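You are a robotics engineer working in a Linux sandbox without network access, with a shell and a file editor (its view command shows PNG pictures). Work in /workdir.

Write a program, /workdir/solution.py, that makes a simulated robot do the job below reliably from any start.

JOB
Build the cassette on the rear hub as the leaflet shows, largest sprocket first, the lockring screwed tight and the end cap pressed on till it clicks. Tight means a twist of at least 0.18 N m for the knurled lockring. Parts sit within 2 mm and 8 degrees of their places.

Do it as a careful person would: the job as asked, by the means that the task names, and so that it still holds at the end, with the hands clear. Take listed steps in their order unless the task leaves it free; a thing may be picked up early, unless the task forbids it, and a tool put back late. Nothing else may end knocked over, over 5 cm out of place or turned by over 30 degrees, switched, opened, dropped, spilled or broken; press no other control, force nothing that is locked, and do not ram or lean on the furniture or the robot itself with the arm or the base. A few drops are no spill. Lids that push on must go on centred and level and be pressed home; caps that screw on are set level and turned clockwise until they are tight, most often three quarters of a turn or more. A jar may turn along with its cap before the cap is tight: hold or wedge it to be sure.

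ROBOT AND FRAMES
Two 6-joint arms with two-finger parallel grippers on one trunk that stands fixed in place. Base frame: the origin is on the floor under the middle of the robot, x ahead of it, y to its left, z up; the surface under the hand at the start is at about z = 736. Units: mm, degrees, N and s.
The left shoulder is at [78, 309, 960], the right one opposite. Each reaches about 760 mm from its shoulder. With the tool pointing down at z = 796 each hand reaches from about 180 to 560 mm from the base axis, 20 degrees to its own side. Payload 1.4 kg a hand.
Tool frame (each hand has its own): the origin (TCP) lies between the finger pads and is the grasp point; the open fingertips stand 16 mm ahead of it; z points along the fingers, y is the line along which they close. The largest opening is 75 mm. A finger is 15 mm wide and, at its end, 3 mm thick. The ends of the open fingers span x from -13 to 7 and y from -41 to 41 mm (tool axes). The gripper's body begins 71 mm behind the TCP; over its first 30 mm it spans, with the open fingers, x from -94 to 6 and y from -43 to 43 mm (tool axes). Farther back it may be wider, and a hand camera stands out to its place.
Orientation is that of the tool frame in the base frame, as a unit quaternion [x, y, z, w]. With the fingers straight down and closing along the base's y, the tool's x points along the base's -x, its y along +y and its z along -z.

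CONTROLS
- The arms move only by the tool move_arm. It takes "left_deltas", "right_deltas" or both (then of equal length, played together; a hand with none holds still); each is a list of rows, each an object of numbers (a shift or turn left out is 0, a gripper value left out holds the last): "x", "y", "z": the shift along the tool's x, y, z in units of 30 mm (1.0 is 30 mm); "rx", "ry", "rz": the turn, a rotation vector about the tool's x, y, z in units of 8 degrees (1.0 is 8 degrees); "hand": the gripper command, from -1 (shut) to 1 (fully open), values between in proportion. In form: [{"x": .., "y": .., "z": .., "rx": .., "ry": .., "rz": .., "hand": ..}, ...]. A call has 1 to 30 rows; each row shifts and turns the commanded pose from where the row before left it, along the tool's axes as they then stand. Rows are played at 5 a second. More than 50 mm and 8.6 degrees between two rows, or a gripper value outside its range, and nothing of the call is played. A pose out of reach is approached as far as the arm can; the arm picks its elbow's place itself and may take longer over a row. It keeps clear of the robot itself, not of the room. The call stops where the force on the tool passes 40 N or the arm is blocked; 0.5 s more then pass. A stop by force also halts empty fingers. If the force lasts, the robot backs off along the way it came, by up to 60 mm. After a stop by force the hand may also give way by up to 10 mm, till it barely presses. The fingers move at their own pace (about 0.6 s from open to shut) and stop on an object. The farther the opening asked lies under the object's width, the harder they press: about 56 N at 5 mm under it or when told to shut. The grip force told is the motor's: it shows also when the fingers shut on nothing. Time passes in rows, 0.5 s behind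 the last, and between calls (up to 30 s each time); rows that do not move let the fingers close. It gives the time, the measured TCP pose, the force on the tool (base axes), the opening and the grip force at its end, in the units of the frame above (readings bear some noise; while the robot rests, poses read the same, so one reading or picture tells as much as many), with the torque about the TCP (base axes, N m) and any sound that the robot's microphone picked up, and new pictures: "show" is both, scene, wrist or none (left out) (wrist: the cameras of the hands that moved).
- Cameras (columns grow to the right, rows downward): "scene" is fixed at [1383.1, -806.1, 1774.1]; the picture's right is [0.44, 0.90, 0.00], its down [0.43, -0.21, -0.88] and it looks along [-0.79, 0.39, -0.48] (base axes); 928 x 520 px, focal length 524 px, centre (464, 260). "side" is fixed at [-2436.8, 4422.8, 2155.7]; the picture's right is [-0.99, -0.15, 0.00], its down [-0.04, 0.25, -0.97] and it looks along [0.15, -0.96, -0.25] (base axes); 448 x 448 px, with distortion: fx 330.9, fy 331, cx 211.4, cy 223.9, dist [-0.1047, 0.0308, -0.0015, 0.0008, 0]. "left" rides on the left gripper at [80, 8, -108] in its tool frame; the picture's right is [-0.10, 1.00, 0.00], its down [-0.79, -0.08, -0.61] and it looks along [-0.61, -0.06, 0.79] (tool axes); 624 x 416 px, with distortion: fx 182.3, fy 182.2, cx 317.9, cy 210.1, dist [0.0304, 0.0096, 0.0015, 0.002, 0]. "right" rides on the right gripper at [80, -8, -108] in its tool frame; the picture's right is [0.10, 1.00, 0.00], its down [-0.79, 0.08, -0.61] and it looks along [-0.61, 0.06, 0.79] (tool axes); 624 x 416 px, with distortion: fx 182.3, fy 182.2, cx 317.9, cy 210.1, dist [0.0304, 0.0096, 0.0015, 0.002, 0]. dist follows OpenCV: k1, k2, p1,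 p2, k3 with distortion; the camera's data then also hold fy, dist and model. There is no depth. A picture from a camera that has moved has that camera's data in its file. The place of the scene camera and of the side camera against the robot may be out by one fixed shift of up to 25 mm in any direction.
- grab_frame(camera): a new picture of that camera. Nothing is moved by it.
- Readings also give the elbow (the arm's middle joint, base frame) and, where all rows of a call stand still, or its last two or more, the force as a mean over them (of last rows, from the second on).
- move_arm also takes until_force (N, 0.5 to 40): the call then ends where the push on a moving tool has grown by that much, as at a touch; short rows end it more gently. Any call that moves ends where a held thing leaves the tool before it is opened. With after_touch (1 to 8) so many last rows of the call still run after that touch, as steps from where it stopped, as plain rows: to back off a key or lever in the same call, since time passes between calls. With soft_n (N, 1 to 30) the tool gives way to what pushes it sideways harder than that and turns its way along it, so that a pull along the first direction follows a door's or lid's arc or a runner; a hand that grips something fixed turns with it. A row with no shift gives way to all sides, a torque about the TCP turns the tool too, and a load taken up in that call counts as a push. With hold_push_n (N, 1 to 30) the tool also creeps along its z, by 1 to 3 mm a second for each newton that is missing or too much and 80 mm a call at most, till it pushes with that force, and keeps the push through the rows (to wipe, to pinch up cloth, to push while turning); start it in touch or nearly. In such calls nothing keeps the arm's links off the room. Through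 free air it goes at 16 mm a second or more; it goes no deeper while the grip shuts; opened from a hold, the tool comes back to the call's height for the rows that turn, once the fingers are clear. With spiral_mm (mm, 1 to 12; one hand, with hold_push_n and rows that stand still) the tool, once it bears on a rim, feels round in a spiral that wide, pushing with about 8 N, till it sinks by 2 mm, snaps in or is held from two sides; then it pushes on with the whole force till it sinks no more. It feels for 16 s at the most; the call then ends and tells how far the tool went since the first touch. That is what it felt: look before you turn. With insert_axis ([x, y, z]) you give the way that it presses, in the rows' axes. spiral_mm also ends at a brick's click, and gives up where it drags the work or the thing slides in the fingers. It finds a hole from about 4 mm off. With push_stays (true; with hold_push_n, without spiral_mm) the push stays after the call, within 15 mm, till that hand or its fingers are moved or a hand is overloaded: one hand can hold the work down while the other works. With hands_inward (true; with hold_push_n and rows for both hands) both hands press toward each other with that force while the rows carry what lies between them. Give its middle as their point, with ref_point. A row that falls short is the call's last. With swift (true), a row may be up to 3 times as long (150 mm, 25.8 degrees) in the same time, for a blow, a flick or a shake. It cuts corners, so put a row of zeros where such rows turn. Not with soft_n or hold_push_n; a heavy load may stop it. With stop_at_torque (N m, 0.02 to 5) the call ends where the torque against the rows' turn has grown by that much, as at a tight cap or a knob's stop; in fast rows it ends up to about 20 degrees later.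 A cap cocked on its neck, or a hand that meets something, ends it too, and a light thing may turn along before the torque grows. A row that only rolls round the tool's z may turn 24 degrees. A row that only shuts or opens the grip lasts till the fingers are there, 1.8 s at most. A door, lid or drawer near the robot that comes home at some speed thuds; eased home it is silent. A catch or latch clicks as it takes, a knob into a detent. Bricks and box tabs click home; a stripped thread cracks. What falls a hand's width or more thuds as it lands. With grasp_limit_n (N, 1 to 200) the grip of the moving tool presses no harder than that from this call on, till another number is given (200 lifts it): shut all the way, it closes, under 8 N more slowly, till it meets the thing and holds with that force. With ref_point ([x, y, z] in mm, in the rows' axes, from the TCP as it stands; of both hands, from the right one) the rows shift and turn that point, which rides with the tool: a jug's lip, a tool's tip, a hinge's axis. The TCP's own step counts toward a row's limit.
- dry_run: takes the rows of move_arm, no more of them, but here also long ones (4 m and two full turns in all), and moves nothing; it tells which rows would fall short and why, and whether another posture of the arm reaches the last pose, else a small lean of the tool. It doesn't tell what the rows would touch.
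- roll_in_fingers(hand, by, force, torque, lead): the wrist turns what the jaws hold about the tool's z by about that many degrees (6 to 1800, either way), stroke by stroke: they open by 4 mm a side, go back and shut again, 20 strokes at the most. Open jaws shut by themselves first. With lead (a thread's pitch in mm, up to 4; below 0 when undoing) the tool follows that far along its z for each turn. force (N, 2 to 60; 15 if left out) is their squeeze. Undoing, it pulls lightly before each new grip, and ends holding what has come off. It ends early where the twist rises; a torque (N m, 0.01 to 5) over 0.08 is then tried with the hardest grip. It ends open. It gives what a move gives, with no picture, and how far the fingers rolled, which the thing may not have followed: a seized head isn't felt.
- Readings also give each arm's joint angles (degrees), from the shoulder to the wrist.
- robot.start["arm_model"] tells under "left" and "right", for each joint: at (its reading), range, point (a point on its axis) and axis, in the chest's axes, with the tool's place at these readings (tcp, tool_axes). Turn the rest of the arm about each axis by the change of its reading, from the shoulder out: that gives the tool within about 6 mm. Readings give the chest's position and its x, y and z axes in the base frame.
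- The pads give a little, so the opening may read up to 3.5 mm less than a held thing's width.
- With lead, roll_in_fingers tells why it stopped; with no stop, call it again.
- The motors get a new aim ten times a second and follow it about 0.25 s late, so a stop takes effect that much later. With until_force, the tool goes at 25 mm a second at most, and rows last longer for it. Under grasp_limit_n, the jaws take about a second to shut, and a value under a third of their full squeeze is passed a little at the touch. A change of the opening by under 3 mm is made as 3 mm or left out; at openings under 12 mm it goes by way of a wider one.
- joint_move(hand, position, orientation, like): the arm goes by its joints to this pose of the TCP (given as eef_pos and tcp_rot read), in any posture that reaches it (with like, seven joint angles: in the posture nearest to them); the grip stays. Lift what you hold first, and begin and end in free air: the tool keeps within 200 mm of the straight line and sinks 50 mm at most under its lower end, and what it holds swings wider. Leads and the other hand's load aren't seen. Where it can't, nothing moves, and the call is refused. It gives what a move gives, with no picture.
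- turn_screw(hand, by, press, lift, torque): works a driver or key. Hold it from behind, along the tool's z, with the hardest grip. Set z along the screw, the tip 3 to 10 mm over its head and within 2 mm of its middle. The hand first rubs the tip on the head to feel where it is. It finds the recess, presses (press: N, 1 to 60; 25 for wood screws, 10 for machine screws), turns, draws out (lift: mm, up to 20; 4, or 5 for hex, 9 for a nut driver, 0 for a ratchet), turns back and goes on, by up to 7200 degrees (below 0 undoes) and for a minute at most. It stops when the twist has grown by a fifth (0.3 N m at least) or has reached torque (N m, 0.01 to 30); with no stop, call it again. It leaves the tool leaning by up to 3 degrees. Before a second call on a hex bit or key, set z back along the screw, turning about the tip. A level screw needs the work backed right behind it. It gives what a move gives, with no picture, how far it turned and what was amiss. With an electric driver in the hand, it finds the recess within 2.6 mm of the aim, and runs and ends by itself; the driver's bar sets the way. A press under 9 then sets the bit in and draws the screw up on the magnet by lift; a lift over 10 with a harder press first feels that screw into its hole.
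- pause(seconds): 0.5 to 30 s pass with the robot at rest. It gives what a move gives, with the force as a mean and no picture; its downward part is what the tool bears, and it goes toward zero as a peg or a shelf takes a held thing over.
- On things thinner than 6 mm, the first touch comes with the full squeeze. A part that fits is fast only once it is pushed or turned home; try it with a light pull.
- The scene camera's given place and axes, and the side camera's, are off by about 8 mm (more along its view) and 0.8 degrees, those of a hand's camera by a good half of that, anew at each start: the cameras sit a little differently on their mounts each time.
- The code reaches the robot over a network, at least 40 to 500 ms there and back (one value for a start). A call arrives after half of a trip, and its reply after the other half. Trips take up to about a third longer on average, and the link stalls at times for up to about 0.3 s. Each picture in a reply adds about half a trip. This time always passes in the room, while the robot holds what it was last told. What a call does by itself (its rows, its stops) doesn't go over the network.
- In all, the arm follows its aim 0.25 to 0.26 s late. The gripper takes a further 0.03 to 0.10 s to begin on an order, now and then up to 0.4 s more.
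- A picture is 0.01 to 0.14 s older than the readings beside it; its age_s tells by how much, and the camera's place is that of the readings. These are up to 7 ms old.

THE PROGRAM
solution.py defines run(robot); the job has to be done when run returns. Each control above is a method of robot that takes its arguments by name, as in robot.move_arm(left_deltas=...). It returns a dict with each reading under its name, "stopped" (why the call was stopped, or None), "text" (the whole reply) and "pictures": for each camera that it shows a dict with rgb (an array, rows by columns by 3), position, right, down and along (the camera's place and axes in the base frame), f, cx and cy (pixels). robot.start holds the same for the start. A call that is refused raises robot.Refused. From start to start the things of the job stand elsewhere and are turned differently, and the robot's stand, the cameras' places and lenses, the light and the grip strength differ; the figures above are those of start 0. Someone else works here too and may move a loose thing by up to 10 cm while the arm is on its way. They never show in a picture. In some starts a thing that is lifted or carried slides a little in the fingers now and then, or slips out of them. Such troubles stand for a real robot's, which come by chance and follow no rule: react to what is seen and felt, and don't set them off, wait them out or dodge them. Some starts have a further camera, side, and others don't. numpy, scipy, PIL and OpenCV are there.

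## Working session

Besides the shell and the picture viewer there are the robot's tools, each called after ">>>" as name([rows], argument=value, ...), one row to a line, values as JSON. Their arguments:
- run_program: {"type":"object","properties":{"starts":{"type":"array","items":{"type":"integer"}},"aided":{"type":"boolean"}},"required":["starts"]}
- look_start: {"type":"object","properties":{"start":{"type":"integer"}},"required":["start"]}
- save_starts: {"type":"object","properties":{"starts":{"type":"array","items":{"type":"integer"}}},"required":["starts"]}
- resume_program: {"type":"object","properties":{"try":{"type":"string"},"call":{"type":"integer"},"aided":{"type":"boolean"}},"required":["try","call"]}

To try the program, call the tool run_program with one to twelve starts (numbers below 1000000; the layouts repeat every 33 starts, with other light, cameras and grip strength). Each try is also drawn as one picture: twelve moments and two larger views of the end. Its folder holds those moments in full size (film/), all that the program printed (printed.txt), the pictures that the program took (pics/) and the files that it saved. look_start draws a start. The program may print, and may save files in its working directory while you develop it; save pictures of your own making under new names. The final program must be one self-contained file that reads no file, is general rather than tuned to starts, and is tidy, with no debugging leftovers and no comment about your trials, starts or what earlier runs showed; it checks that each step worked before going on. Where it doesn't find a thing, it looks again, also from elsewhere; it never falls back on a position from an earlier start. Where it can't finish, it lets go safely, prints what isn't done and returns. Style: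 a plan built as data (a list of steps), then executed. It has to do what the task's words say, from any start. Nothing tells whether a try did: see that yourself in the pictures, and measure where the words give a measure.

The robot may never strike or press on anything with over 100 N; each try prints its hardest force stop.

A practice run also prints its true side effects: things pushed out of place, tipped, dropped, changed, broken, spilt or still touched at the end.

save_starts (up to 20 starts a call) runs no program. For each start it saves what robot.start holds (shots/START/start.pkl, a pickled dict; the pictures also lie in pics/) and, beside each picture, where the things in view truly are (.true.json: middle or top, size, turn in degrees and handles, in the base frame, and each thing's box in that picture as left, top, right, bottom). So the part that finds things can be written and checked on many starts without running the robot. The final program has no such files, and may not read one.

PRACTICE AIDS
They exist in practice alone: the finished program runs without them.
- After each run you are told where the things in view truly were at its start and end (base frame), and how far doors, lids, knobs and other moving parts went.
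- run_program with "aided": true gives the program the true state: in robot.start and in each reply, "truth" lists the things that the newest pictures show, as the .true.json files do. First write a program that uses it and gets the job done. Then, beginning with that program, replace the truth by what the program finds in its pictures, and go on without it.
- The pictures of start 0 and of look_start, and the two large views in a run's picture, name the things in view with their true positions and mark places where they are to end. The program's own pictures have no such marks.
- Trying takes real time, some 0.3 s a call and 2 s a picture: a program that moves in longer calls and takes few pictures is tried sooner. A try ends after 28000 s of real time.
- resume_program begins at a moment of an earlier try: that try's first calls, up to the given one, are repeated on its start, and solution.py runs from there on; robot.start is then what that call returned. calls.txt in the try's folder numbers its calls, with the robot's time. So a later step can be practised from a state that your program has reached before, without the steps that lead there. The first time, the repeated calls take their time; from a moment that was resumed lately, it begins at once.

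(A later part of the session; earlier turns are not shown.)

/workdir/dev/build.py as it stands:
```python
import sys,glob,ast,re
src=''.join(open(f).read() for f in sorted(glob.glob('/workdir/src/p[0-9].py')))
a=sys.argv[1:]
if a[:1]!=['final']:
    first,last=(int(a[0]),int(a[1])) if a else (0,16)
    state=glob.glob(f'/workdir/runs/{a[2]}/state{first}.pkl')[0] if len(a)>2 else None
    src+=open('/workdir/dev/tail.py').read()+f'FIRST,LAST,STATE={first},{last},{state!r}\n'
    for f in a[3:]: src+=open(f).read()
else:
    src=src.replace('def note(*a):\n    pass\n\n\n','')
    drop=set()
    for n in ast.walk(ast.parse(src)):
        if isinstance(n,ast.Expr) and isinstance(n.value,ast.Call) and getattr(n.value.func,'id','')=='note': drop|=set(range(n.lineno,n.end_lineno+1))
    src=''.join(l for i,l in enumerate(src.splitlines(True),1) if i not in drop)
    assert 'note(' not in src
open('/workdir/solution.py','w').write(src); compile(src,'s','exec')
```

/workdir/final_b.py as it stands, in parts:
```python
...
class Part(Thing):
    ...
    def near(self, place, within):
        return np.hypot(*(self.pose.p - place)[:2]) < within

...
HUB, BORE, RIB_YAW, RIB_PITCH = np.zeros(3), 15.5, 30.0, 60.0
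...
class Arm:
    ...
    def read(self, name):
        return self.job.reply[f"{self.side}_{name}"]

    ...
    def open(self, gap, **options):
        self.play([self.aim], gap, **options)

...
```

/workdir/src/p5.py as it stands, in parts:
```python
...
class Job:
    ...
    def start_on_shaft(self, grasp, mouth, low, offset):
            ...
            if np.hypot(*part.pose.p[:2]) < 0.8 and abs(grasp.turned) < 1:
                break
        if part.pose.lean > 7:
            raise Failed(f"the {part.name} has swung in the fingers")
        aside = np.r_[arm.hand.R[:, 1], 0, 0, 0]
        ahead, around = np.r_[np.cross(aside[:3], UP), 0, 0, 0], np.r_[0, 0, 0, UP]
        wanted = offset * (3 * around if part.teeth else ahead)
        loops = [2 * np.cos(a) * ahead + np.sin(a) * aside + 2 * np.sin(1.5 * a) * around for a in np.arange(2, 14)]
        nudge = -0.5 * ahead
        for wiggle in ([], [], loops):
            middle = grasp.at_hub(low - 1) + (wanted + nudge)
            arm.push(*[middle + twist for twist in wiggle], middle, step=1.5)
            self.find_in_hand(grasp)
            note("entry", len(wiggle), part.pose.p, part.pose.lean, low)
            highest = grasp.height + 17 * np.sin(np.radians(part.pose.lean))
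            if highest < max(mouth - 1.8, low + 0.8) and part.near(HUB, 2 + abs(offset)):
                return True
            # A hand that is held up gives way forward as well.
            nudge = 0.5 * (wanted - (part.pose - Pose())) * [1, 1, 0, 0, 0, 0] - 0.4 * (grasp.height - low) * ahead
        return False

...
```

```bash
cd /workdir && python - <<'E'
f='src/p5.py'; s=open(f).read()
def rep(a,b):
    global s
    assert s.count(a)==1,a
    s=s.replace(a,b)
rep('part.near(HUB, 2 + abs(offset)):','part.near(HUB, leeway):')
rep('''        nudge = -0.5 * ahead
''','''        # Where a sprocket can hardly sink, only its being centred shows that it is on.
        leeway = 1 if part.teeth and low > mouth - 2 else 2 + abs(offset)
        nudge = -0.5 * ahead
''')
open(f,'w').write(s)
E
cd dev && python build.py final && python lint.py; cd .. && cp solution.py final_b.py && rm -rf src_v8 && cp -r src src_v8 && diff final_a.py final_b.py
```

```text
unused globals {'run'}
uncalled run
uncalled screw_on
uncalled press_on
unused attrs set()
951a952,959
>     def caught(self, part):
>         """Look whether the topmost sprocket rests on the ends of the ribs, just over its seat."""
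>         part.pose = Pose(self.top * UP, turn(part.pose.yaw * UP))
>         views = [self.look(arm, [part]) for arm in self.arms]
>         on_ribs = Pose(FREEHUB_TOP * UP, part.pose.R)
>         part.pose = fit_things(views, [part], on_ribs, spread((1.3, 1.3, 0.4), (1.5, 1.5, 3)), self.scene).pose
>         return part.pose.p[2] > self.top + 0.5
> 
962c970
<         if np.linalg.norm(found.pose - Pose()) > 2:
---
>         if np.linalg.norm(found.pose.p) > 2 or abs(found.pose.yaw) > 7:
1249,1250c1257,1259
<         depth, pinches = 4, part.pinches()
<         if not part.near(HUB, 15):
---
>         if part.near(HUB, 15):
>             depth, pinches = 4 + np.clip(part.pose.p[2] - self.top, 0, 1) * bool(part.teeth), part.pinches()
>         else:
1252c1261
<             depth, pinches = min(depth, part.height / 2 + lift), pinches + part.wall_pinches()
---
>             depth, pinches = min(4, part.height / 2 + lift), part.pinches() + part.wall_pinches()
1275a1285,1286
>         # Where a sprocket can hardly sink, only its being centred shows that it is on.
>         leeway = 1 if part.teeth and low > mouth - 2 else 2 + abs(offset)
1282c1293
<             if highest < max(mouth - 1.8, low + 0.8) and part.near(HUB, 2 + abs(offset)):
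---
>             if highest < max(mouth - 1.8, low + 0.8) and part.near(HUB, leeway):
1345c1356,1357
<         if not (part.near(HUB, 3) and part.pose.p[2] < self.top + 1.5):
---
>         topmost = self.top + part.height > FREEHUB_TOP
>         if topmost or not (part.near(HUB, 3) and part.pose.p[2] < self.top + 1.5):
1352a1365,1366
>         if topmost and self.caught(part):
>             raise Failed(f"the {part.name} has caught on the ends of the ribs")
```

>>> run_program(starts=[7016,7001,7004,7007,7010,7013,7018,7021,7024,7027,7030,7033])

```text
start 7016: the program ran to its end; ended at 767 s after 758 calls; force stops 0; side effects: none; picture: runs/054_start7016/film.png
truly, at the start (base frame, mm): thick spacer middle [468.0, -167.0, 757.0], turned -86.0 degrees; seventeen tooth sprocket middle [533.0, 324.0, 756.0], turned -55.0 degrees; thin spacer middle [367.0, -94.0, 757.0], turned -86.0 degrees; sixteen tooth sprocket middle [341.0, 310.0, 756.0], turned -78.0 degrees; thin spacer middle [373.0, -174.0, 757.0], turned -86.0 degrees; fifteen tooth sprocket middle [444.0, 228.0, 756.0], turned -101.0 degrees; thin spacer middle [379.0, -254.0, 757.0], turned -86.0 degrees; fourteen tooth sprocket middle [355.0, 131.0, 756.0], turned -124.0 degrees; thin spacer middle [474.0, -247.0, 757.0], turned -86.0 degrees; thirteen tooth sprocket middle [546.0, 145.0, 756.0], turned -147.0 degrees; thin spacer middle [568.0, -239.0, 757.0], turned -86.0 degrees; twelve tooth sprocket middle [437.0, 317.0, 756.0], turned -170.0 degrees; thin spacer middle [562.0, -160.0, 757.0], turned -86.0 degrees; eleven tooth sprocket middle [348.0, 220.0, 756.0], turned 167.0 degrees; knurled lockring middle [462.0, -87.0, 758.0], turned 4.0 degrees; axle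 end cap middle [556.0, -80.0, 758.0], turned 4.0 degrees
truly, at the end (base frame, mm): seventeen tooth sprocket middle [463.0, 28.0, 857.0], turned -86.0 degrees; sixteen tooth sprocket middle [463.0, 28.0, 862.0], turned -86.0 degrees; thin spacer middle [463.0, 28.0, 884.0], turned -73.0 degrees; fifteen tooth sprocket middle [463.0, 28.0, 866.0], turned -146.0 degrees; fourteen tooth sprocket middle [463.0, 28.0, 871.0], turned -146.0 degrees; thin spacer middle [463.0, 28.0, 879.0], turned -52.0 degrees; thirteen tooth sprocket middle [463.0, 28.0, 876.0], turned -146.0 degrees; twelve tooth sprocket middle [463.0, 28.0, 881.0], turned 153.0 degrees; eleven tooth sprocket middle [463.0, 28.0, 886.0], turned 152.0 degrees; knurled lockring middle [463.0, 28.0, 889.0], turned -20.0 degrees; axle end cap middle [463.0, 28.0, 904.0], turned 19.0 degrees; freehub stand middle [463.0, 28.0, 825.0], turned -86.0 degrees; cassette kit board middle [453.0, 28.0, 755.0], turned -86.0 degrees; folded blue t-shirt middle [672.0, -425.0, 783.0], turned -86.0 degrees; folded blue t-shirt middle [673.0, -424.0, 762.0], turned -84.0 degrees; cassette leaflet middle [752.0, 176.0, 864.0], turned -85.0 degrees
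The lockring took a twist of 0.39 N m.
The cassette is built, the lockring is tight and the end cap has clicked on.

start 7001: the program ran to its end; ended at 1022 s after 764 calls; force stops 0; side effects: none; picture: runs/054_start7001/film.png
truly, at the start (base frame, mm): thick spacer middle [405.0, -112.0, 761.0], turned -86.0 degrees; seventeen tooth sprocket middle [474.0, 379.0, 760.0], turned -55.0 degrees; thin spacer middle [305.0, -38.0, 761.0], turned -86.0 degrees; sixteen tooth sprocket middle [283.0, 366.0, 760.0], turned -78.0 degrees; thin spacer middle [310.0, -118.0, 761.0], turned -86.0 degrees; fifteen tooth sprocket middle [385.0, 283.0, 760.0], turned -101.0 degrees; thin spacer middle [316.0, -198.0, 761.0], turned -86.0 degrees; fourteen tooth sprocket middle [295.0, 187.0, 760.0], turned -124.0 degrees; thin spacer middle [410.0, -191.0, 761.0], turned -86.0 degrees; thirteen tooth sprocket middle [486.0, 199.0, 760.0], turned -147.0 degrees; thin spacer middle [505.0, -185.0, 761.0], turned -86.0 degrees; twelve tooth sprocket middle [379.0, 373.0, 760.0], turned -170.0 degrees; thin spacer middle [500.0, -105.0, 761.0], turned -86.0 degrees; eleven tooth sprocket middle [289.0, 276.0, 760.0], turned 167.0 degrees; knurled lockring middle [400.0, -32.0, 762.0], turned 4.0 degrees; axle end cap middle [495.0, -25.0, 762.0], turned 4.0 degrees
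truly, at the end (base frame, mm): seventeen tooth sprocket middle [402.0, 83.0, 860.0], turned -86.0 degrees; sixteen tooth sprocket middle [402.0, 84.0, 865.0], turned -146.0 degrees; thin spacer middle [402.0, 83.0, 887.0], turned -81.0 degrees; fifteen tooth sprocket middle [402.0, 84.0, 870.0], turned -146.0 degrees; fourteen tooth sprocket middle [402.0, 83.0, 875.0], turned -146.0 degrees; thin spacer middle [402.0, 83.0, 882.0], turned -52.0 degrees; thirteen tooth sprocket middle [402.0, 84.0, 880.0], turned -147.0 degrees; twelve tooth sprocket middle [402.0, 83.0, 884.0], turned 153.0 degrees; eleven tooth sprocket middle [402.0, 83.0, 889.0], turned 152.0 degrees; knurled lockring middle [402.0, 83.0, 893.0], turned -11.0 degrees; axle end cap middle [402.0, 83.0, 908.0], turned 17.0 degrees; freehub stand middle [402.0, 83.0, 828.0], turned -86.0 degrees; cassette kit board middle [392.0, 83.0, 759.0], turned -86.0 degrees; folded blue t-shirt middle [607.0, -371.0, 787.0], turned -86.0 degrees; folded blue t-shirt middle [608.0, -370.0, 766.0], turned -85.0 degrees; blue t-shirt middle [551.0, 593.0, 767.0], its own corners (two of the hem, then the upper outer ends) [[474.0, 580.0, 737.0], [545.0, 595.0, 737.0], [608.0, 495.0, 736.0], [492.0, 664.0, 736.0]], the middle of its top edge [637.0, 574.0, 740.0], 20% lying open
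The lockring took a twist of 0.42 N m.
The cassette is built, the lockring is tight and the end cap has clicked on.

start 7004: the program ran to its end; ended at 985 s after 756 calls; force stops 0; side effects: none; picture: runs/054_start7004/film.png
truly, at the start (base frame, mm): thick spacer middle [491.0, -177.0, 761.0], turned -92.0 degrees; seventeen tooth sprocket middle [611.0, 304.0, 760.0], turned -61.0 degrees; thin spacer middle [399.0, -93.0, 760.0], turned -92.0 degrees; sixteen tooth sprocket middle [419.0, 311.0, 760.0], turned -84.0 degrees; thin spacer middle [396.0, -173.0, 760.0], turned -92.0 degrees; fifteen tooth sprocket middle [512.0, 218.0, 760.0], turned -107.0 degrees; thin spacer middle [393.0, -253.0, 760.0], turned -92.0 degrees; fourteen tooth sprocket middle [412.0, 132.0, 760.0], turned -130.0 degrees; thin spacer middle [488.0, -257.0, 760.0], turned -92.0 degrees; thin spacer middle [582.0, -260.0, 760.0], turned -92.0 degrees; twelve tooth sprocket middle [515.0, 308.0, 760.0], turned -176.0 degrees; thin spacer middle [585.0, -180.0, 760.0], turned -92.0 degrees; eleven tooth sprocket middle [416.0, 222.0, 760.0], turned 161.0 degrees; knurled lockring middle [494.0, -97.0, 761.0], turned -2.0 degrees; axle end cap middle [589.0, -100.0, 762.0], turned -2.0 degrees; freehub stand middle [508.0, 18.0, 828.0], turned -92.0 degrees
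truly, at the end (base frame, mm): seventeen tooth sprocket middle [508.0, 17.0, 860.0], turned -93.0 degrees; sixteen tooth sprocket middle [508.0, 18.0, 865.0], turned -92.0 degrees; thin spacer middle [508.0, 18.0, 887.0], turned -76.0 degrees; fifteen tooth sprocket middle [508.0, 18.0, 870.0], turned -152.0 degrees; fourteen tooth sprocket middle [508.0, 17.0, 875.0], turned -153.0 degrees; thin spacer middle [508.0, 18.0, 882.0], turned -65.0 degrees; thirteen tooth sprocket middle [508.0, 18.0, 880.0], turned -153.0 degrees; twelve tooth sprocket middle [508.0, 18.0, 885.0], turned 147.0 degrees; thin spacer middle [508.0, 18.0, 878.0], turned -75.0 degrees; eleven tooth sprocket middle [508.0, 18.0, 890.0], turned 146.0 degrees; knurled lockring middle [508.0, 18.0, 892.0], turned -24.0 degrees; axle end cap middle [508.0, 18.0, 907.0], turned 14.0 degrees; freehub stand middle [508.0, 18.0, 828.0], turned -92.0 degrees; cassette kit board middle [498.0, 18.0, 759.0], turned -92.0 degrees; folded blue t-shirt middle [664.0, -456.0, 787.0], turned -92.0 degrees; folded blue t-shirt middle [665.0, -455.0, 766.0], turned -91.0 degrees
The lockring took a twist of 0.38 N m.
The cassette is built, the lockring is tight and the end cap has clicked on.

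start 7007: the program ran to its end; ended at 798 s after 785 calls; force stops 0; side effects: none; picture: runs/054_start7007/film.png
truly, at the start (base frame, mm): thick spacer middle [455.0, -140.0, 773.0], turned -93.0 degrees; seventeen tooth sprocket middle [579.0, 340.0, 771.0], turned -62.0 degrees; thin spacer middle [364.0, -56.0, 772.0], turned -93.0 degrees; sixteen tooth sprocket middle [387.0, 348.0, 771.0], turned -85.0 degrees; thin spacer middle [360.0, -136.0, 772.0], turned -93.0 degrees; fifteen tooth sprocket middle [479.0, 254.0, 771.0], turned -108.0 degrees; thin spacer middle [357.0, -216.0, 772.0], turned -93.0 degrees; fourteen tooth sprocket middle [379.0, 168.0, 771.0], turned -131.0 degrees; thin spacer middle [452.0, -220.0, 772.0], turned -93.0 degrees; thirteen tooth sprocket middle [571.0, 160.0, 771.0], turned -154.0 degrees; thin spacer middle [546.0, -224.0, 772.0], turned -93.0 degrees; twelve tooth sprocket middle [483.0, 344.0, 771.0], turned -177.0 degrees; thin spacer middle [550.0, -145.0, 772.0], turned -93.0 degrees; eleven tooth sprocket middle [383.0, 258.0, 771.0], turned 160.0 degrees; knurled lockring middle [459.0, -60.0, 773.0], turned -3.0 degrees; axle end cap middle [554.0, -65.0, 773.0], turned -3.0 degrees
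truly, at the end (base frame, mm): seventeen tooth sprocket middle [474.0, 54.0, 872.0], turned -93.0 degrees; sixteen tooth sprocket middle [474.0, 54.0, 877.0], turned -153.0 degrees; thin spacer middle [474.0, 54.0, 899.0], turned -81.0 degrees; fifteen tooth sprocket middle [474.0, 54.0, 882.0], turned -153.0 degrees; fourteen tooth sprocket middle [474.0, 54.0, 887.0], turned -153.0 degrees; thin spacer middle [474.0, 54.0, 894.0], turned -60.0 degrees; thirteen tooth sprocket middle [474.0, 54.0, 891.0], turned -153.0 degrees; twelve tooth sprocket middle [474.0, 54.0, 896.0], turned 146.0 degrees; eleven tooth sprocket middle [474.0, 54.0, 901.0], turned 145.0 degrees; knurled lockring middle [474.0, 54.0, 904.0], turned -28.0 degrees; axle end cap middle [474.0, 54.0, 919.0], turned 9.0 degrees; freehub stand middle [474.0, 54.0, 840.0], turned -93.0 degrees; cassette kit board middle [464.0, 54.0, 770.0], turned -93.0 degrees; folded blue t-shirt middle [627.0, -421.0, 798.0], turned -92.0 degrees; folded blue t-shirt middle [628.0, -420.0, 777.0], turned -91.0 degrees; folded blue t-shirt middle [631.0, -428.0, 756.0], turned -94.0 degrees
The lockring took a twist of 0.44 N m.
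The cassette is built, the lockring is tight and the end cap has clicked on.

start 7010: the program ran to its end; ended at 781 s after 723 calls; force stops 0; side effects: none; picture: runs/054_start7010/film.png
truly, at the start (base frame, mm): thick spacer middle [452.0, -121.0, 763.0], turned -95.0 degrees; seventeen tooth sprocket middle [600.0, 352.0, 761.0], turned -64.0 degrees; thin spacer middle [365.0, -32.0, 762.0], turned -95.0 degrees; sixteen tooth sprocket middle [409.0, 370.0, 761.0], turned -87.0 degrees; thin spacer middle [358.0, -112.0, 762.0], turned -95.0 degrees; fifteen tooth sprocket middle [496.0, 271.0, 761.0], turned -110.0 degrees; thin spacer middle [350.0, -192.0, 762.0], turned -95.0 degrees; fourteen tooth sprocket middle [392.0, 191.0, 761.0], turned -133.0 degrees; thin spacer middle [445.0, -201.0, 762.0], turned -95.0 degrees; thirteen tooth sprocket middle [583.0, 173.0, 761.0], turned -156.0 degrees; thin spacer middle [539.0, -210.0, 762.0], turned -95.0 degrees; twelve tooth sprocket middle [505.0, 361.0, 761.0], turned -179.0 degrees; thin spacer middle [547.0, -130.0, 762.0], turned -95.0 degrees; eleven tooth sprocket middle [400.0, 281.0, 761.0], turned 158.0 degrees; knurled lockring middle [460.0, -42.0, 763.0], turned -5.0 degrees; axle end cap middle [555.0, -51.0, 763.0], turned -5.0 degrees
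truly, at the end (base frame, mm): thick spacer middle [481.0, 72.0, 859.0], turned -78.0 degrees; seventeen tooth sprocket middle [481.0, 72.0, 862.0], turned -96.0 degrees; thin spacer middle [481.0, 72.0, 864.0], turned -97.0 degrees; sixteen tooth sprocket middle [481.0, 72.0, 867.0], turned -155.0 degrees; thin spacer middle [481.0, 72.0, 888.0], turned -89.0 degrees; fifteen tooth sprocket middle [481.0, 72.0, 871.0], turned -156.0 degrees; thin spacer middle [481.0, 72.0, 869.0], turned -77.0 degrees; fourteen tooth sprocket middle [481.0, 72.0, 876.0], turned -156.0 degrees; thin spacer middle [481.0, 72.0, 883.0], turned -69.0 degrees; thirteen tooth sprocket middle [481.0, 72.0, 881.0], turned -156.0 degrees; thin spacer middle [481.0, 72.0, 874.0], turned -67.0 degrees; twelve tooth sprocket middle [481.0, 72.0, 886.0], turned 143.0 degrees; thin spacer middle [481.0, 72.0, 879.0], turned -77.0 degrees; eleven tooth sprocket middle [481.0, 72.0, 891.0], turned 143.0 degrees; knurled lockring middle [481.0, 72.0, 894.0], turned -20.0 degrees; axle end cap middle [481.0, 72.0, 909.0], turned 11.0 degrees
The lockring took a twist of 0.49 N m.
The cassette is built, the lockring is tight and the end cap has clicked on.

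start 7013: the program ran to its end; ended at 1130 s after 769 calls; force stops 0; side effects: none; picture: runs/054_start7013/film.png
truly, at the start (base frame, mm): thick spacer middle [476.0, -143.0, 765.0], turned -92.0 degrees; seventeen tooth sprocket middle [591.0, 339.0, 763.0], turned -61.0 degrees; thin spacer middle [383.0, -60.0, 764.0], turned -92.0 degrees; sixteen tooth sprocket middle [399.0, 344.0, 763.0], turned -84.0 degrees; thin spacer middle [381.0, -140.0, 764.0], turned -92.0 degrees; fifteen tooth sprocket middle [493.0, 252.0, 763.0], turned -107.0 degrees; thin spacer middle [379.0, -220.0, 764.0], turned -92.0 degrees; fourteen tooth sprocket middle [395.0, 164.0, 763.0], turned -130.0 degrees; thin spacer middle [474.0, -223.0, 764.0], turned -92.0 degrees; thirteen tooth sprocket middle [586.0, 159.0, 763.0], turned -153.0 degrees; thin spacer middle [569.0, -225.0, 764.0], turned -92.0 degrees; twelve tooth sprocket middle [495.0, 342.0, 763.0], turned -176.0 degrees; thin spacer middle [571.0, -145.0, 764.0], turned -92.0 degrees; eleven tooth sprocket middle [397.0, 254.0, 763.0], turned 161.0 degrees; knurled lockring middle [478.0, -63.0, 765.0], turned -2.0 degrees; axle end cap middle [573.0, -65.0, 765.0], turned -2.0 degrees
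truly, at the end (base frame, mm): seventeen tooth sprocket middle [492.0, 52.0, 864.0], turned -92.0 degrees; sixteen tooth sprocket middle [492.0, 52.0, 869.0], turned -92.0 degrees; thin spacer middle [492.0, 52.0, 891.0], turned -83.0 degrees; fifteen tooth sprocket middle [492.0, 52.0, 874.0], turned -152.0 degrees; fourteen tooth sprocket middle [492.0, 52.0, 879.0], turned -152.0 degrees; thin spacer middle [492.0, 52.0, 886.0], turned -62.0 degrees; thirteen tooth sprocket middle [492.0, 52.0, 884.0], turned -151.0 degrees; twelve tooth sprocket middle [492.0, 52.0, 888.0], turned 147.0 degrees; thin spacer middle [492.0, 52.0, 881.0], turned -72.0 degrees; eleven tooth sprocket middle [492.0, 52.0, 893.0], turned 146.0 degrees; knurled lockring middle [492.0, 52.0, 896.0], turned -27.0 degrees; axle end cap middle [492.0, 52.0, 911.0], turned 8.0 degrees; freehub stand middle [492.0, 52.0, 832.0], turned -92.0 degrees; cassette kit board middle [482.0, 52.0, 762.0], turned -92.0 degrees; folded blue t-shirt middle [653.0, -420.0, 790.0], turned -91.0 degrees; folded blue t-shirt middle [654.0, -420.0, 769.0], turned -90.0 degrees
The lockring took a twist of 0.37 N m.
The cassette is built, the lockring is tight and the end cap has clicked on.

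start 7018: the program ran to its end; ended at 1053 s after 731 calls; force stops 0; side effects: none; picture: runs/054_start7018/film.png
truly, at the start (base frame, mm): thick spacer middle [447.0, -144.0, 771.0], turned -84.0 degrees; seventeen tooth sprocket middle [500.0, 349.0, 770.0], turned -53.0 degrees; thin spacer middle [344.0, -74.0, 770.0], turned -84.0 degrees; sixteen tooth sprocket middle [309.0, 330.0, 770.0], turned -76.0 degrees; thin spacer middle [352.0, -153.0, 770.0], turned -84.0 degrees; fifteen tooth sprocket middle [413.0, 250.0, 770.0], turned -99.0 degrees; thin spacer middle [360.0, -233.0, 770.0], turned -84.0 degrees; fourteen tooth sprocket middle [327.0, 151.0, 770.0], turned -122.0 degrees; thin spacer middle [455.0, -223.0, 770.0], turned -84.0 degrees; thirteen tooth sprocket middle [518.0, 170.0, 770.0], turned -145.0 degrees; thin spacer middle [549.0, -214.0, 770.0], turned -84.0 degrees; twelve tooth sprocket middle [404.0, 339.0, 770.0], turned -168.0 degrees; thin spacer middle [541.0, -134.0, 770.0], turned -84.0 degrees; eleven tooth sprocket middle [318.0, 240.0, 770.0], turned 169.0 degrees; knurled lockring middle [439.0, -64.0, 771.0], turned 6.0 degrees; axle end cap middle [533.0, -55.0, 772.0], turned 6.0 degrees
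truly, at the end (base frame, mm): thick spacer middle [437.0, 51.0, 867.0], turned -67.0 degrees; seventeen tooth sprocket middle [437.0, 51.0, 870.0], turned -84.0 degrees; thin spacer middle [437.0, 51.0, 873.0], turned -77.0 degrees; sixteen tooth sprocket middle [437.0, 51.0, 875.0], turned -145.0 degrees; thin spacer middle [437.0, 51.0, 897.0], turned -69.0 degrees; fifteen tooth sprocket middle [437.0, 51.0, 880.0], turned -144.0 degrees; thin spacer middle [437.0, 51.0, 878.0], turned -57.0 degrees; fourteen tooth sprocket middle [437.0, 51.0, 885.0], turned -144.0 degrees; thin spacer middle [437.0, 51.0, 892.0], turned -58.0 degrees; thirteen tooth sprocket middle [437.0, 51.0, 890.0], turned -145.0 degrees; thin spacer middle [437.0, 51.0, 883.0], turned -47.0 degrees; twelve tooth sprocket middle [437.0, 51.0, 895.0], turned 154.0 degrees; thin spacer middle [437.0, 51.0, 888.0], turned -58.0 degrees; eleven tooth sprocket middle [437.0, 51.0, 900.0], turned 154.0 degrees; knurled lockring middle [437.0, 51.0, 902.0], turned -23.0 degrees; axle end cap middle [437.0, 51.0, 917.0], turned 23.0 degrees
The lockring took a twist of 0.39 N m.
The cassette is built, the lockring is tight and the end cap has clicked on.

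start 7021: the program ran to its end; ended at 1199 s after 833 calls; force stops 0; side effects: none; picture: runs/054_start7021/film.png
truly, at the start (base frame, mm): thick spacer middle [474.0, -190.0, 762.0], turned -93.0 degrees; seventeen tooth sprocket middle [598.0, 290.0, 761.0], turned -62.0 degrees; thin spacer middle [382.0, -105.0, 762.0], turned -93.0 degrees; sixteen tooth sprocket middle [406.0, 299.0, 761.0], turned -85.0 degrees; thin spacer middle [379.0, -185.0, 762.0], turned -93.0 degrees; fifteen tooth sprocket middle [498.0, 205.0, 761.0], turned -108.0 degrees; thin spacer middle [375.0, -265.0, 762.0], turned -93.0 degrees; fourteen tooth sprocket middle [398.0, 119.0, 761.0], turned -131.0 degrees; thin spacer middle [470.0, -269.0, 762.0], turned -93.0 degrees; thirteen tooth sprocket middle [590.0, 110.0, 761.0], turned -154.0 degrees; thin spacer middle [565.0, -274.0, 762.0], turned -93.0 degrees; twelve tooth sprocket middle [502.0, 295.0, 761.0], turned -177.0 degrees; thin spacer middle [569.0, -194.0, 762.0], turned -93.0 degrees; eleven tooth sprocket middle [402.0, 209.0, 761.0], turned 160.0 degrees; knurled lockring middle [477.0, -110.0, 762.0], turned -3.0 degrees; axle end cap middle [572.0, -114.0, 763.0], turned -3.0 degrees
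truly, at the end (base frame, mm): thick spacer middle [493.0, 5.0, 858.0], turned -76.0 degrees; seventeen tooth sprocket middle [493.0, 5.0, 861.0], turned -93.0 degrees; thin spacer middle [493.0, 4.0, 864.0], turned -85.0 degrees; sixteen tooth sprocket middle [493.0, 5.0, 866.0], turned -93.0 degrees; thin spacer middle [493.0, 5.0, 889.0], turned -78.0 degrees; fifteen tooth sprocket middle [493.0, 5.0, 871.0], turned -153.0 degrees; thin spacer middle [493.0, 5.0, 869.0], turned -64.0 degrees; fourteen tooth sprocket middle [493.0, 5.0, 876.0], turned -153.0 degrees; thin spacer middle [493.0, 5.0, 884.0], turned -66.0 degrees; thirteen tooth sprocket middle [493.0, 5.0, 881.0], turned -153.0 degrees; thin spacer middle [493.0, 5.0, 874.0], turned -65.0 degrees; twelve tooth sprocket middle [493.0, 5.0, 886.0], turned 146.0 degrees; thin spacer middle [493.0, 5.0, 879.0], turned -65.0 degrees; eleven tooth sprocket middle [493.0, 5.0, 891.0], turned 145.0 degrees; knurled lockring middle [493.0, 5.0, 893.0], turned -27.0 degrees; axle end cap middle [493.0, 5.0, 909.0], turned 15.0 degrees
sprocket 11, attempt 1: the sprocket 11 has caught on the ends of the ribs
The lockring took a twist of 0.38 N m.
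The cassette is built, the lockring is tight and the end cap has clicked on.

start 7024: the program ran to its end; ended at 887 s after 760 calls; force stops 0; side effects: none; picture: runs/054_start7024/film.png
truly, at the start (base frame, mm): thick spacer middle [464.0, -224.0, 775.0], turned -94.0 degrees; seventeen tooth sprocket middle [602.0, 252.0, 773.0], turned -63.0 degrees; thin spacer middle [375.0, -137.0, 774.0], turned -94.0 degrees; sixteen tooth sprocket middle [410.0, 266.0, 773.0], turned -86.0 degrees; thin spacer middle [369.0, -217.0, 774.0], turned -94.0 degrees; fifteen tooth sprocket middle [499.0, 169.0, 773.0], turned -109.0 degrees; thin spacer middle [363.0, -297.0, 774.0], turned -94.0 degrees; fourteen tooth sprocket middle [397.0, 87.0, 773.0], turned -132.0 degrees; thin spacer middle [458.0, -304.0, 774.0], turned -94.0 degrees; thirteen tooth sprocket middle [588.0, 72.0, 773.0], turned -155.0 degrees; thin spacer middle [552.0, -311.0, 774.0], turned -94.0 degrees; twelve tooth sprocket middle [506.0, 259.0, 773.0], turned -178.0 degrees; thin spacer middle [558.0, -231.0, 774.0], turned -94.0 degrees; eleven tooth sprocket middle [404.0, 177.0, 773.0], turned 159.0 degrees; knurled lockring middle [470.0, -144.0, 775.0], turned -4.0 degrees; axle end cap middle [564.0, -151.0, 775.0], turned -4.0 degrees
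truly, at the end (base frame, mm): seventeen tooth sprocket middle [488.0, -30.0, 874.0], turned -96.0 degrees; sixteen tooth sprocket middle [488.0, -30.0, 879.0], turned -95.0 degrees; thin spacer middle [488.0, -30.0, 901.0], turned -79.0 degrees; fifteen tooth sprocket middle [488.0, -30.0, 884.0], turned -155.0 degrees; fourteen tooth sprocket middle [488.0, -30.0, 889.0], turned -154.0 degrees; thin spacer middle [488.0, -30.0, 896.0], turned -59.0 degrees; thirteen tooth sprocket middle [488.0, -30.0, 894.0], turned -155.0 degrees; twelve tooth sprocket middle [489.0, -30.0, 898.0], turned 145.0 degrees; eleven tooth sprocket middle [488.0, -30.0, 903.0], turned 144.0 degrees; knurled lockring middle [488.0, -30.0, 906.0], turned -30.0 degrees; axle end cap middle [488.0, -30.0, 921.0], turned 11.0 degrees; freehub stand middle [488.0, -30.0, 842.0], turned -94.0 degrees; cassette kit board middle [478.0, -30.0, 772.0], turned -94.0 degrees; folded blue t-shirt middle [627.0, -510.0, 800.0], turned -94.0 degrees; folded blue t-shirt middle [628.0, -509.0, 779.0], turned -93.0 degrees; folded blue t-shirt middle [631.0, -517.0, 758.0], turned -96.0 degrees
The lockring took a twist of 0.39 N m.
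The cassette is built, the lockring is tight and the end cap has clicked on.

start 7027: the program ran to its end; ended at 797 s after 712 calls; force stops 0; side effects: none; picture: runs/054_start7027/film.png
truly, at the start (base frame, mm): thick spacer middle [453.0, -141.0, 774.0], turned -94.0 degrees; seventeen tooth sprocket middle [587.0, 336.0, 773.0], turned -63.0 degrees; thin spacer middle [363.0, -55.0, 773.0], turned -94.0 degrees; sixteen tooth sprocket middle [396.0, 349.0, 773.0], turned -86.0 degrees; thin spacer middle [358.0, -135.0, 773.0], turned -94.0 degrees; fifteen tooth sprocket middle [486.0, 253.0, 773.0], turned -109.0 degrees; thin spacer middle [353.0, -214.0, 773.0], turned -94.0 degrees; fourteen tooth sprocket middle [384.0, 169.0, 773.0], turned -132.0 degrees; thin spacer middle [447.0, -221.0, 773.0], turned -94.0 degrees; thirteen tooth sprocket middle [575.0, 156.0, 773.0], turned -155.0 degrees; thin spacer middle [542.0, -227.0, 773.0], turned -94.0 degrees; twelve tooth sprocket middle [492.0, 342.0, 773.0], turned -178.0 degrees; thin spacer middle [548.0, -148.0, 773.0], turned -94.0 degrees; eleven tooth sprocket middle [390.0, 259.0, 773.0], turned 159.0 degrees; knurled lockring middle [458.0, -61.0, 774.0], turned -4.0 degrees; axle end cap middle [553.0, -68.0, 774.0], turned -4.0 degrees
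truly, at the end (base frame, mm): thick spacer middle [476.0, 52.0, 870.0], turned -80.0 degrees; seventeen tooth sprocket middle [476.0, 53.0, 873.0], turned -94.0 degrees; thin spacer middle [476.0, 53.0, 875.0], turned -90.0 degrees; sixteen tooth sprocket middle [476.0, 53.0, 878.0], turned -154.0 degrees; thin spacer middle [476.0, 53.0, 900.0], turned -81.0 degrees; fifteen tooth sprocket middle [476.0, 53.0, 883.0], turned -154.0 degrees; thin spacer middle [476.0, 52.0, 880.0], turned -70.0 degrees; fourteen tooth sprocket middle [476.0, 52.0, 888.0], turned -154.0 degrees; thin spacer middle [476.0, 52.0, 895.0], turned -71.0 degrees; thirteen tooth sprocket middle [476.0, 53.0, 893.0], turned -154.0 degrees; thin spacer middle [476.0, 53.0, 885.0], turned -60.0 degrees; twelve tooth sprocket middle [476.0, 53.0, 898.0], turned 145.0 degrees; thin spacer middle [476.0, 53.0, 890.0], turned -70.0 degrees; eleven tooth sprocket middle [476.0, 53.0, 903.0], turned 144.0 degrees; knurled lockring middle [476.0, 53.0, 905.0], turned -29.0 degrees; axle end cap middle [476.0, 53.0, 920.0], turned 9.0 degrees
The lockring took a twist of 0.39 N m.
The cassette is built, the lockring is tight and the end cap has clicked on.

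start 7030: the program ran to its end; ended at 932 s after 763 calls; force stops 0; side effects: none; picture: runs/054_start7030/film.png
truly, at the start (base frame, mm): thick spacer middle [464.0, -163.0, 776.0], turned -95.0 degrees; seventeen tooth sprocket middle [612.0, 310.0, 774.0], turned -64.0 degrees; thin spacer middle [377.0, -74.0, 775.0], turned -95.0 degrees; sixteen tooth sprocket middle [421.0, 329.0, 774.0], turned -87.0 degrees; thin spacer middle [370.0, -154.0, 775.0], turned -95.0 degrees; fifteen tooth sprocket middle [508.0, 230.0, 774.0], turned -110.0 degrees; thin spacer middle [362.0, -233.0, 775.0], turned -95.0 degrees; fourteen tooth sprocket middle [404.0, 149.0, 774.0], turned -133.0 degrees; thin spacer middle [457.0, -242.0, 775.0], turned -95.0 degrees; thirteen tooth sprocket middle [595.0, 131.0, 774.0], turned -156.0 degrees; thin spacer middle [551.0, -252.0, 775.0], turned -95.0 degrees; twelve tooth sprocket middle [517.0, 319.0, 774.0], turned -179.0 degrees; thin spacer middle [559.0, -172.0, 775.0], turned -95.0 degrees; eleven tooth sprocket middle [412.0, 239.0, 774.0], turned 158.0 degrees; knurled lockring middle [472.0, -83.0, 776.0], turned -5.0 degrees; axle end cap middle [566.0, -92.0, 776.0], turned -5.0 degrees
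truly, at the end (base frame, mm): seventeen tooth sprocket middle [493.0, 30.0, 875.0], turned -96.0 degrees; sixteen tooth sprocket middle [493.0, 30.0, 880.0], turned -96.0 degrees; thin spacer middle [493.0, 30.0, 902.0], turned -84.0 degrees; fifteen tooth sprocket middle [493.0, 30.0, 885.0], turned -156.0 degrees; fourteen tooth sprocket middle [493.0, 30.0, 890.0], turned -156.0 degrees; thin spacer middle [493.0, 30.0, 897.0], turned -63.0 degrees; thirteen tooth sprocket middle [493.0, 30.0, 894.0], turned -157.0 degrees; twelve tooth sprocket middle [493.0, 30.0, 899.0], turned 144.0 degrees; eleven tooth sprocket middle [493.0, 30.0, 904.0], turned 142.0 degrees; knurled lockring middle [493.0, 30.0, 907.0], turned -30.0 degrees; axle end cap middle [493.0, 30.0, 922.0], turned 5.0 degrees; freehub stand middle [493.0, 30.0, 843.0], turned -96.0 degrees; cassette kit board middle [483.0, 31.0, 773.0], turned -95.0 degrees; folded blue t-shirt middle [621.0, -452.0, 801.0], turned -95.0 degrees; folded blue t-shirt middle [623.0, -451.0, 780.0], turned -94.0 degrees; folded blue t-shirt middle [626.0, -459.0, 759.0], turned -97.0 degrees
The lockring took a twist of 0.40 N m.
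The cassette is built, the lockring is tight and the end cap has clicked on.

start 7033: the program ran to its end; ended at 1272 s after 954 calls; force stops 0; side effects: none; picture: runs/054_start7033/film.png
truly, at the start (base frame, mm): thick spacer middle [475.0, -271.0, 768.0], turned -96.0 degrees; seventeen tooth sprocket middle [627.0, 201.0, 767.0], turned -65.0 degrees; thin spacer middle [389.0, -182.0, 767.0], turned -96.0 degrees; sixteen tooth sprocket middle [436.0, 220.0, 767.0], turned -88.0 degrees; thin spacer middle [381.0, -261.0, 767.0], turned -96.0 degrees; fifteen tooth sprocket middle [522.0, 121.0, 767.0], turned -111.0 degrees; thin spacer middle [372.0, -341.0, 767.0], turned -96.0 degrees; fourteen tooth sprocket middle [417.0, 41.0, 767.0], turned -134.0 degrees; thin spacer middle [467.0, -351.0, 767.0], turned -96.0 degrees; thirteen tooth sprocket middle [608.0, 21.0, 767.0], turned -157.0 degrees; thin spacer middle [561.0, -361.0, 767.0], turned -96.0 degrees; twelve tooth sprocket middle [532.0, 210.0, 767.0], turned -180.0 degrees; thin spacer middle [570.0, -281.0, 767.0], turned -96.0 degrees; eleven tooth sprocket middle [427.0, 131.0, 767.0], turned 157.0 degrees; knurled lockring middle [484.0, -192.0, 768.0], turned -6.0 degrees; axle end cap middle [578.0, -202.0, 769.0], turned -6.0 degrees
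truly, at the end (base frame, mm): thick spacer middle [506.0, -78.0, 864.0], turned -74.0 degrees; seventeen tooth sprocket middle [506.0, -78.0, 867.0], turned -96.0 degrees; thin spacer middle [506.0, -79.0, 870.0], turned -94.0 degrees; sixteen tooth sprocket middle [506.0, -78.0, 872.0], turned -97.0 degrees; thin spacer middle [506.0, -78.0, 894.0], turned -75.0 degrees; fifteen tooth sprocket middle [506.0, -78.0, 877.0], turned -156.0 degrees; thin spacer middle [506.0, -78.0, 875.0], turned -64.0 degrees; fourteen tooth sprocket middle [506.0, -78.0, 882.0], turned -156.0 degrees; thin spacer middle [506.0, -78.0, 889.0], turned -65.0 degrees; thirteen tooth sprocket middle [506.0, -78.0, 887.0], turned -157.0 degrees; thin spacer middle [506.0, -78.0, 880.0], turned -64.0 degrees; twelve tooth sprocket middle [506.0, -78.0, 892.0], turned 143.0 degrees; thin spacer middle [506.0, -78.0, 885.0], turned -74.0 degrees; eleven tooth sprocket middle [506.0, -78.0, 897.0], turned 142.0 degrees; knurled lockring middle [506.0, -78.0, 899.0], turned -31.0 degrees; axle end cap middle [506.0, -78.0, 914.0], turned 7.0 degrees
sprocket 11, attempt 1: the sprocket 11 does not go on
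The lockring took a twist of 0.42 N m.
The cassette is built, the lockring is tight and the end cap has clicked on.
```

```bash
cd /workdir && cmp solution.py final_b.py && echo "same as tested build" && python -m py_compile solution.py && echo compiles && wc -l solution.py && grep -nE "^(import|from) " solution.py; echo '--- file access / truth / leftovers:'; grep -nE "open\(|pickle|truth|imread|imwrite|np\.load|np\.save|\.save\(|DEBUG|TODO" solution.py
```

```text
same as tested build
compiles
1483 solution.py
8:import itertools
9:import re
10:from collections import namedtuple
12:import cv2
13:import numpy as np
14:from scipy import ndimage
15:from scipy.optimize import least_squares
16:from scipy.spatial.transform import Rotation
--- file access / truth / leftovers:
665:    Its readings are off the truth.  Each picture refines a belief of where the board
791:    def open(self, gap, **options):
854:        self.arm.open(self.width - self.play - 10, grasp_limit_n=GENTLE if self.shallow else 200)
1198:            arm.open(gap)
1310:        grasp.arm.open(grasp.width + 10)
1388:            grasp.arm.open(grasp.width + 10)
1431:                arm.open(arm.gap + 12)
```

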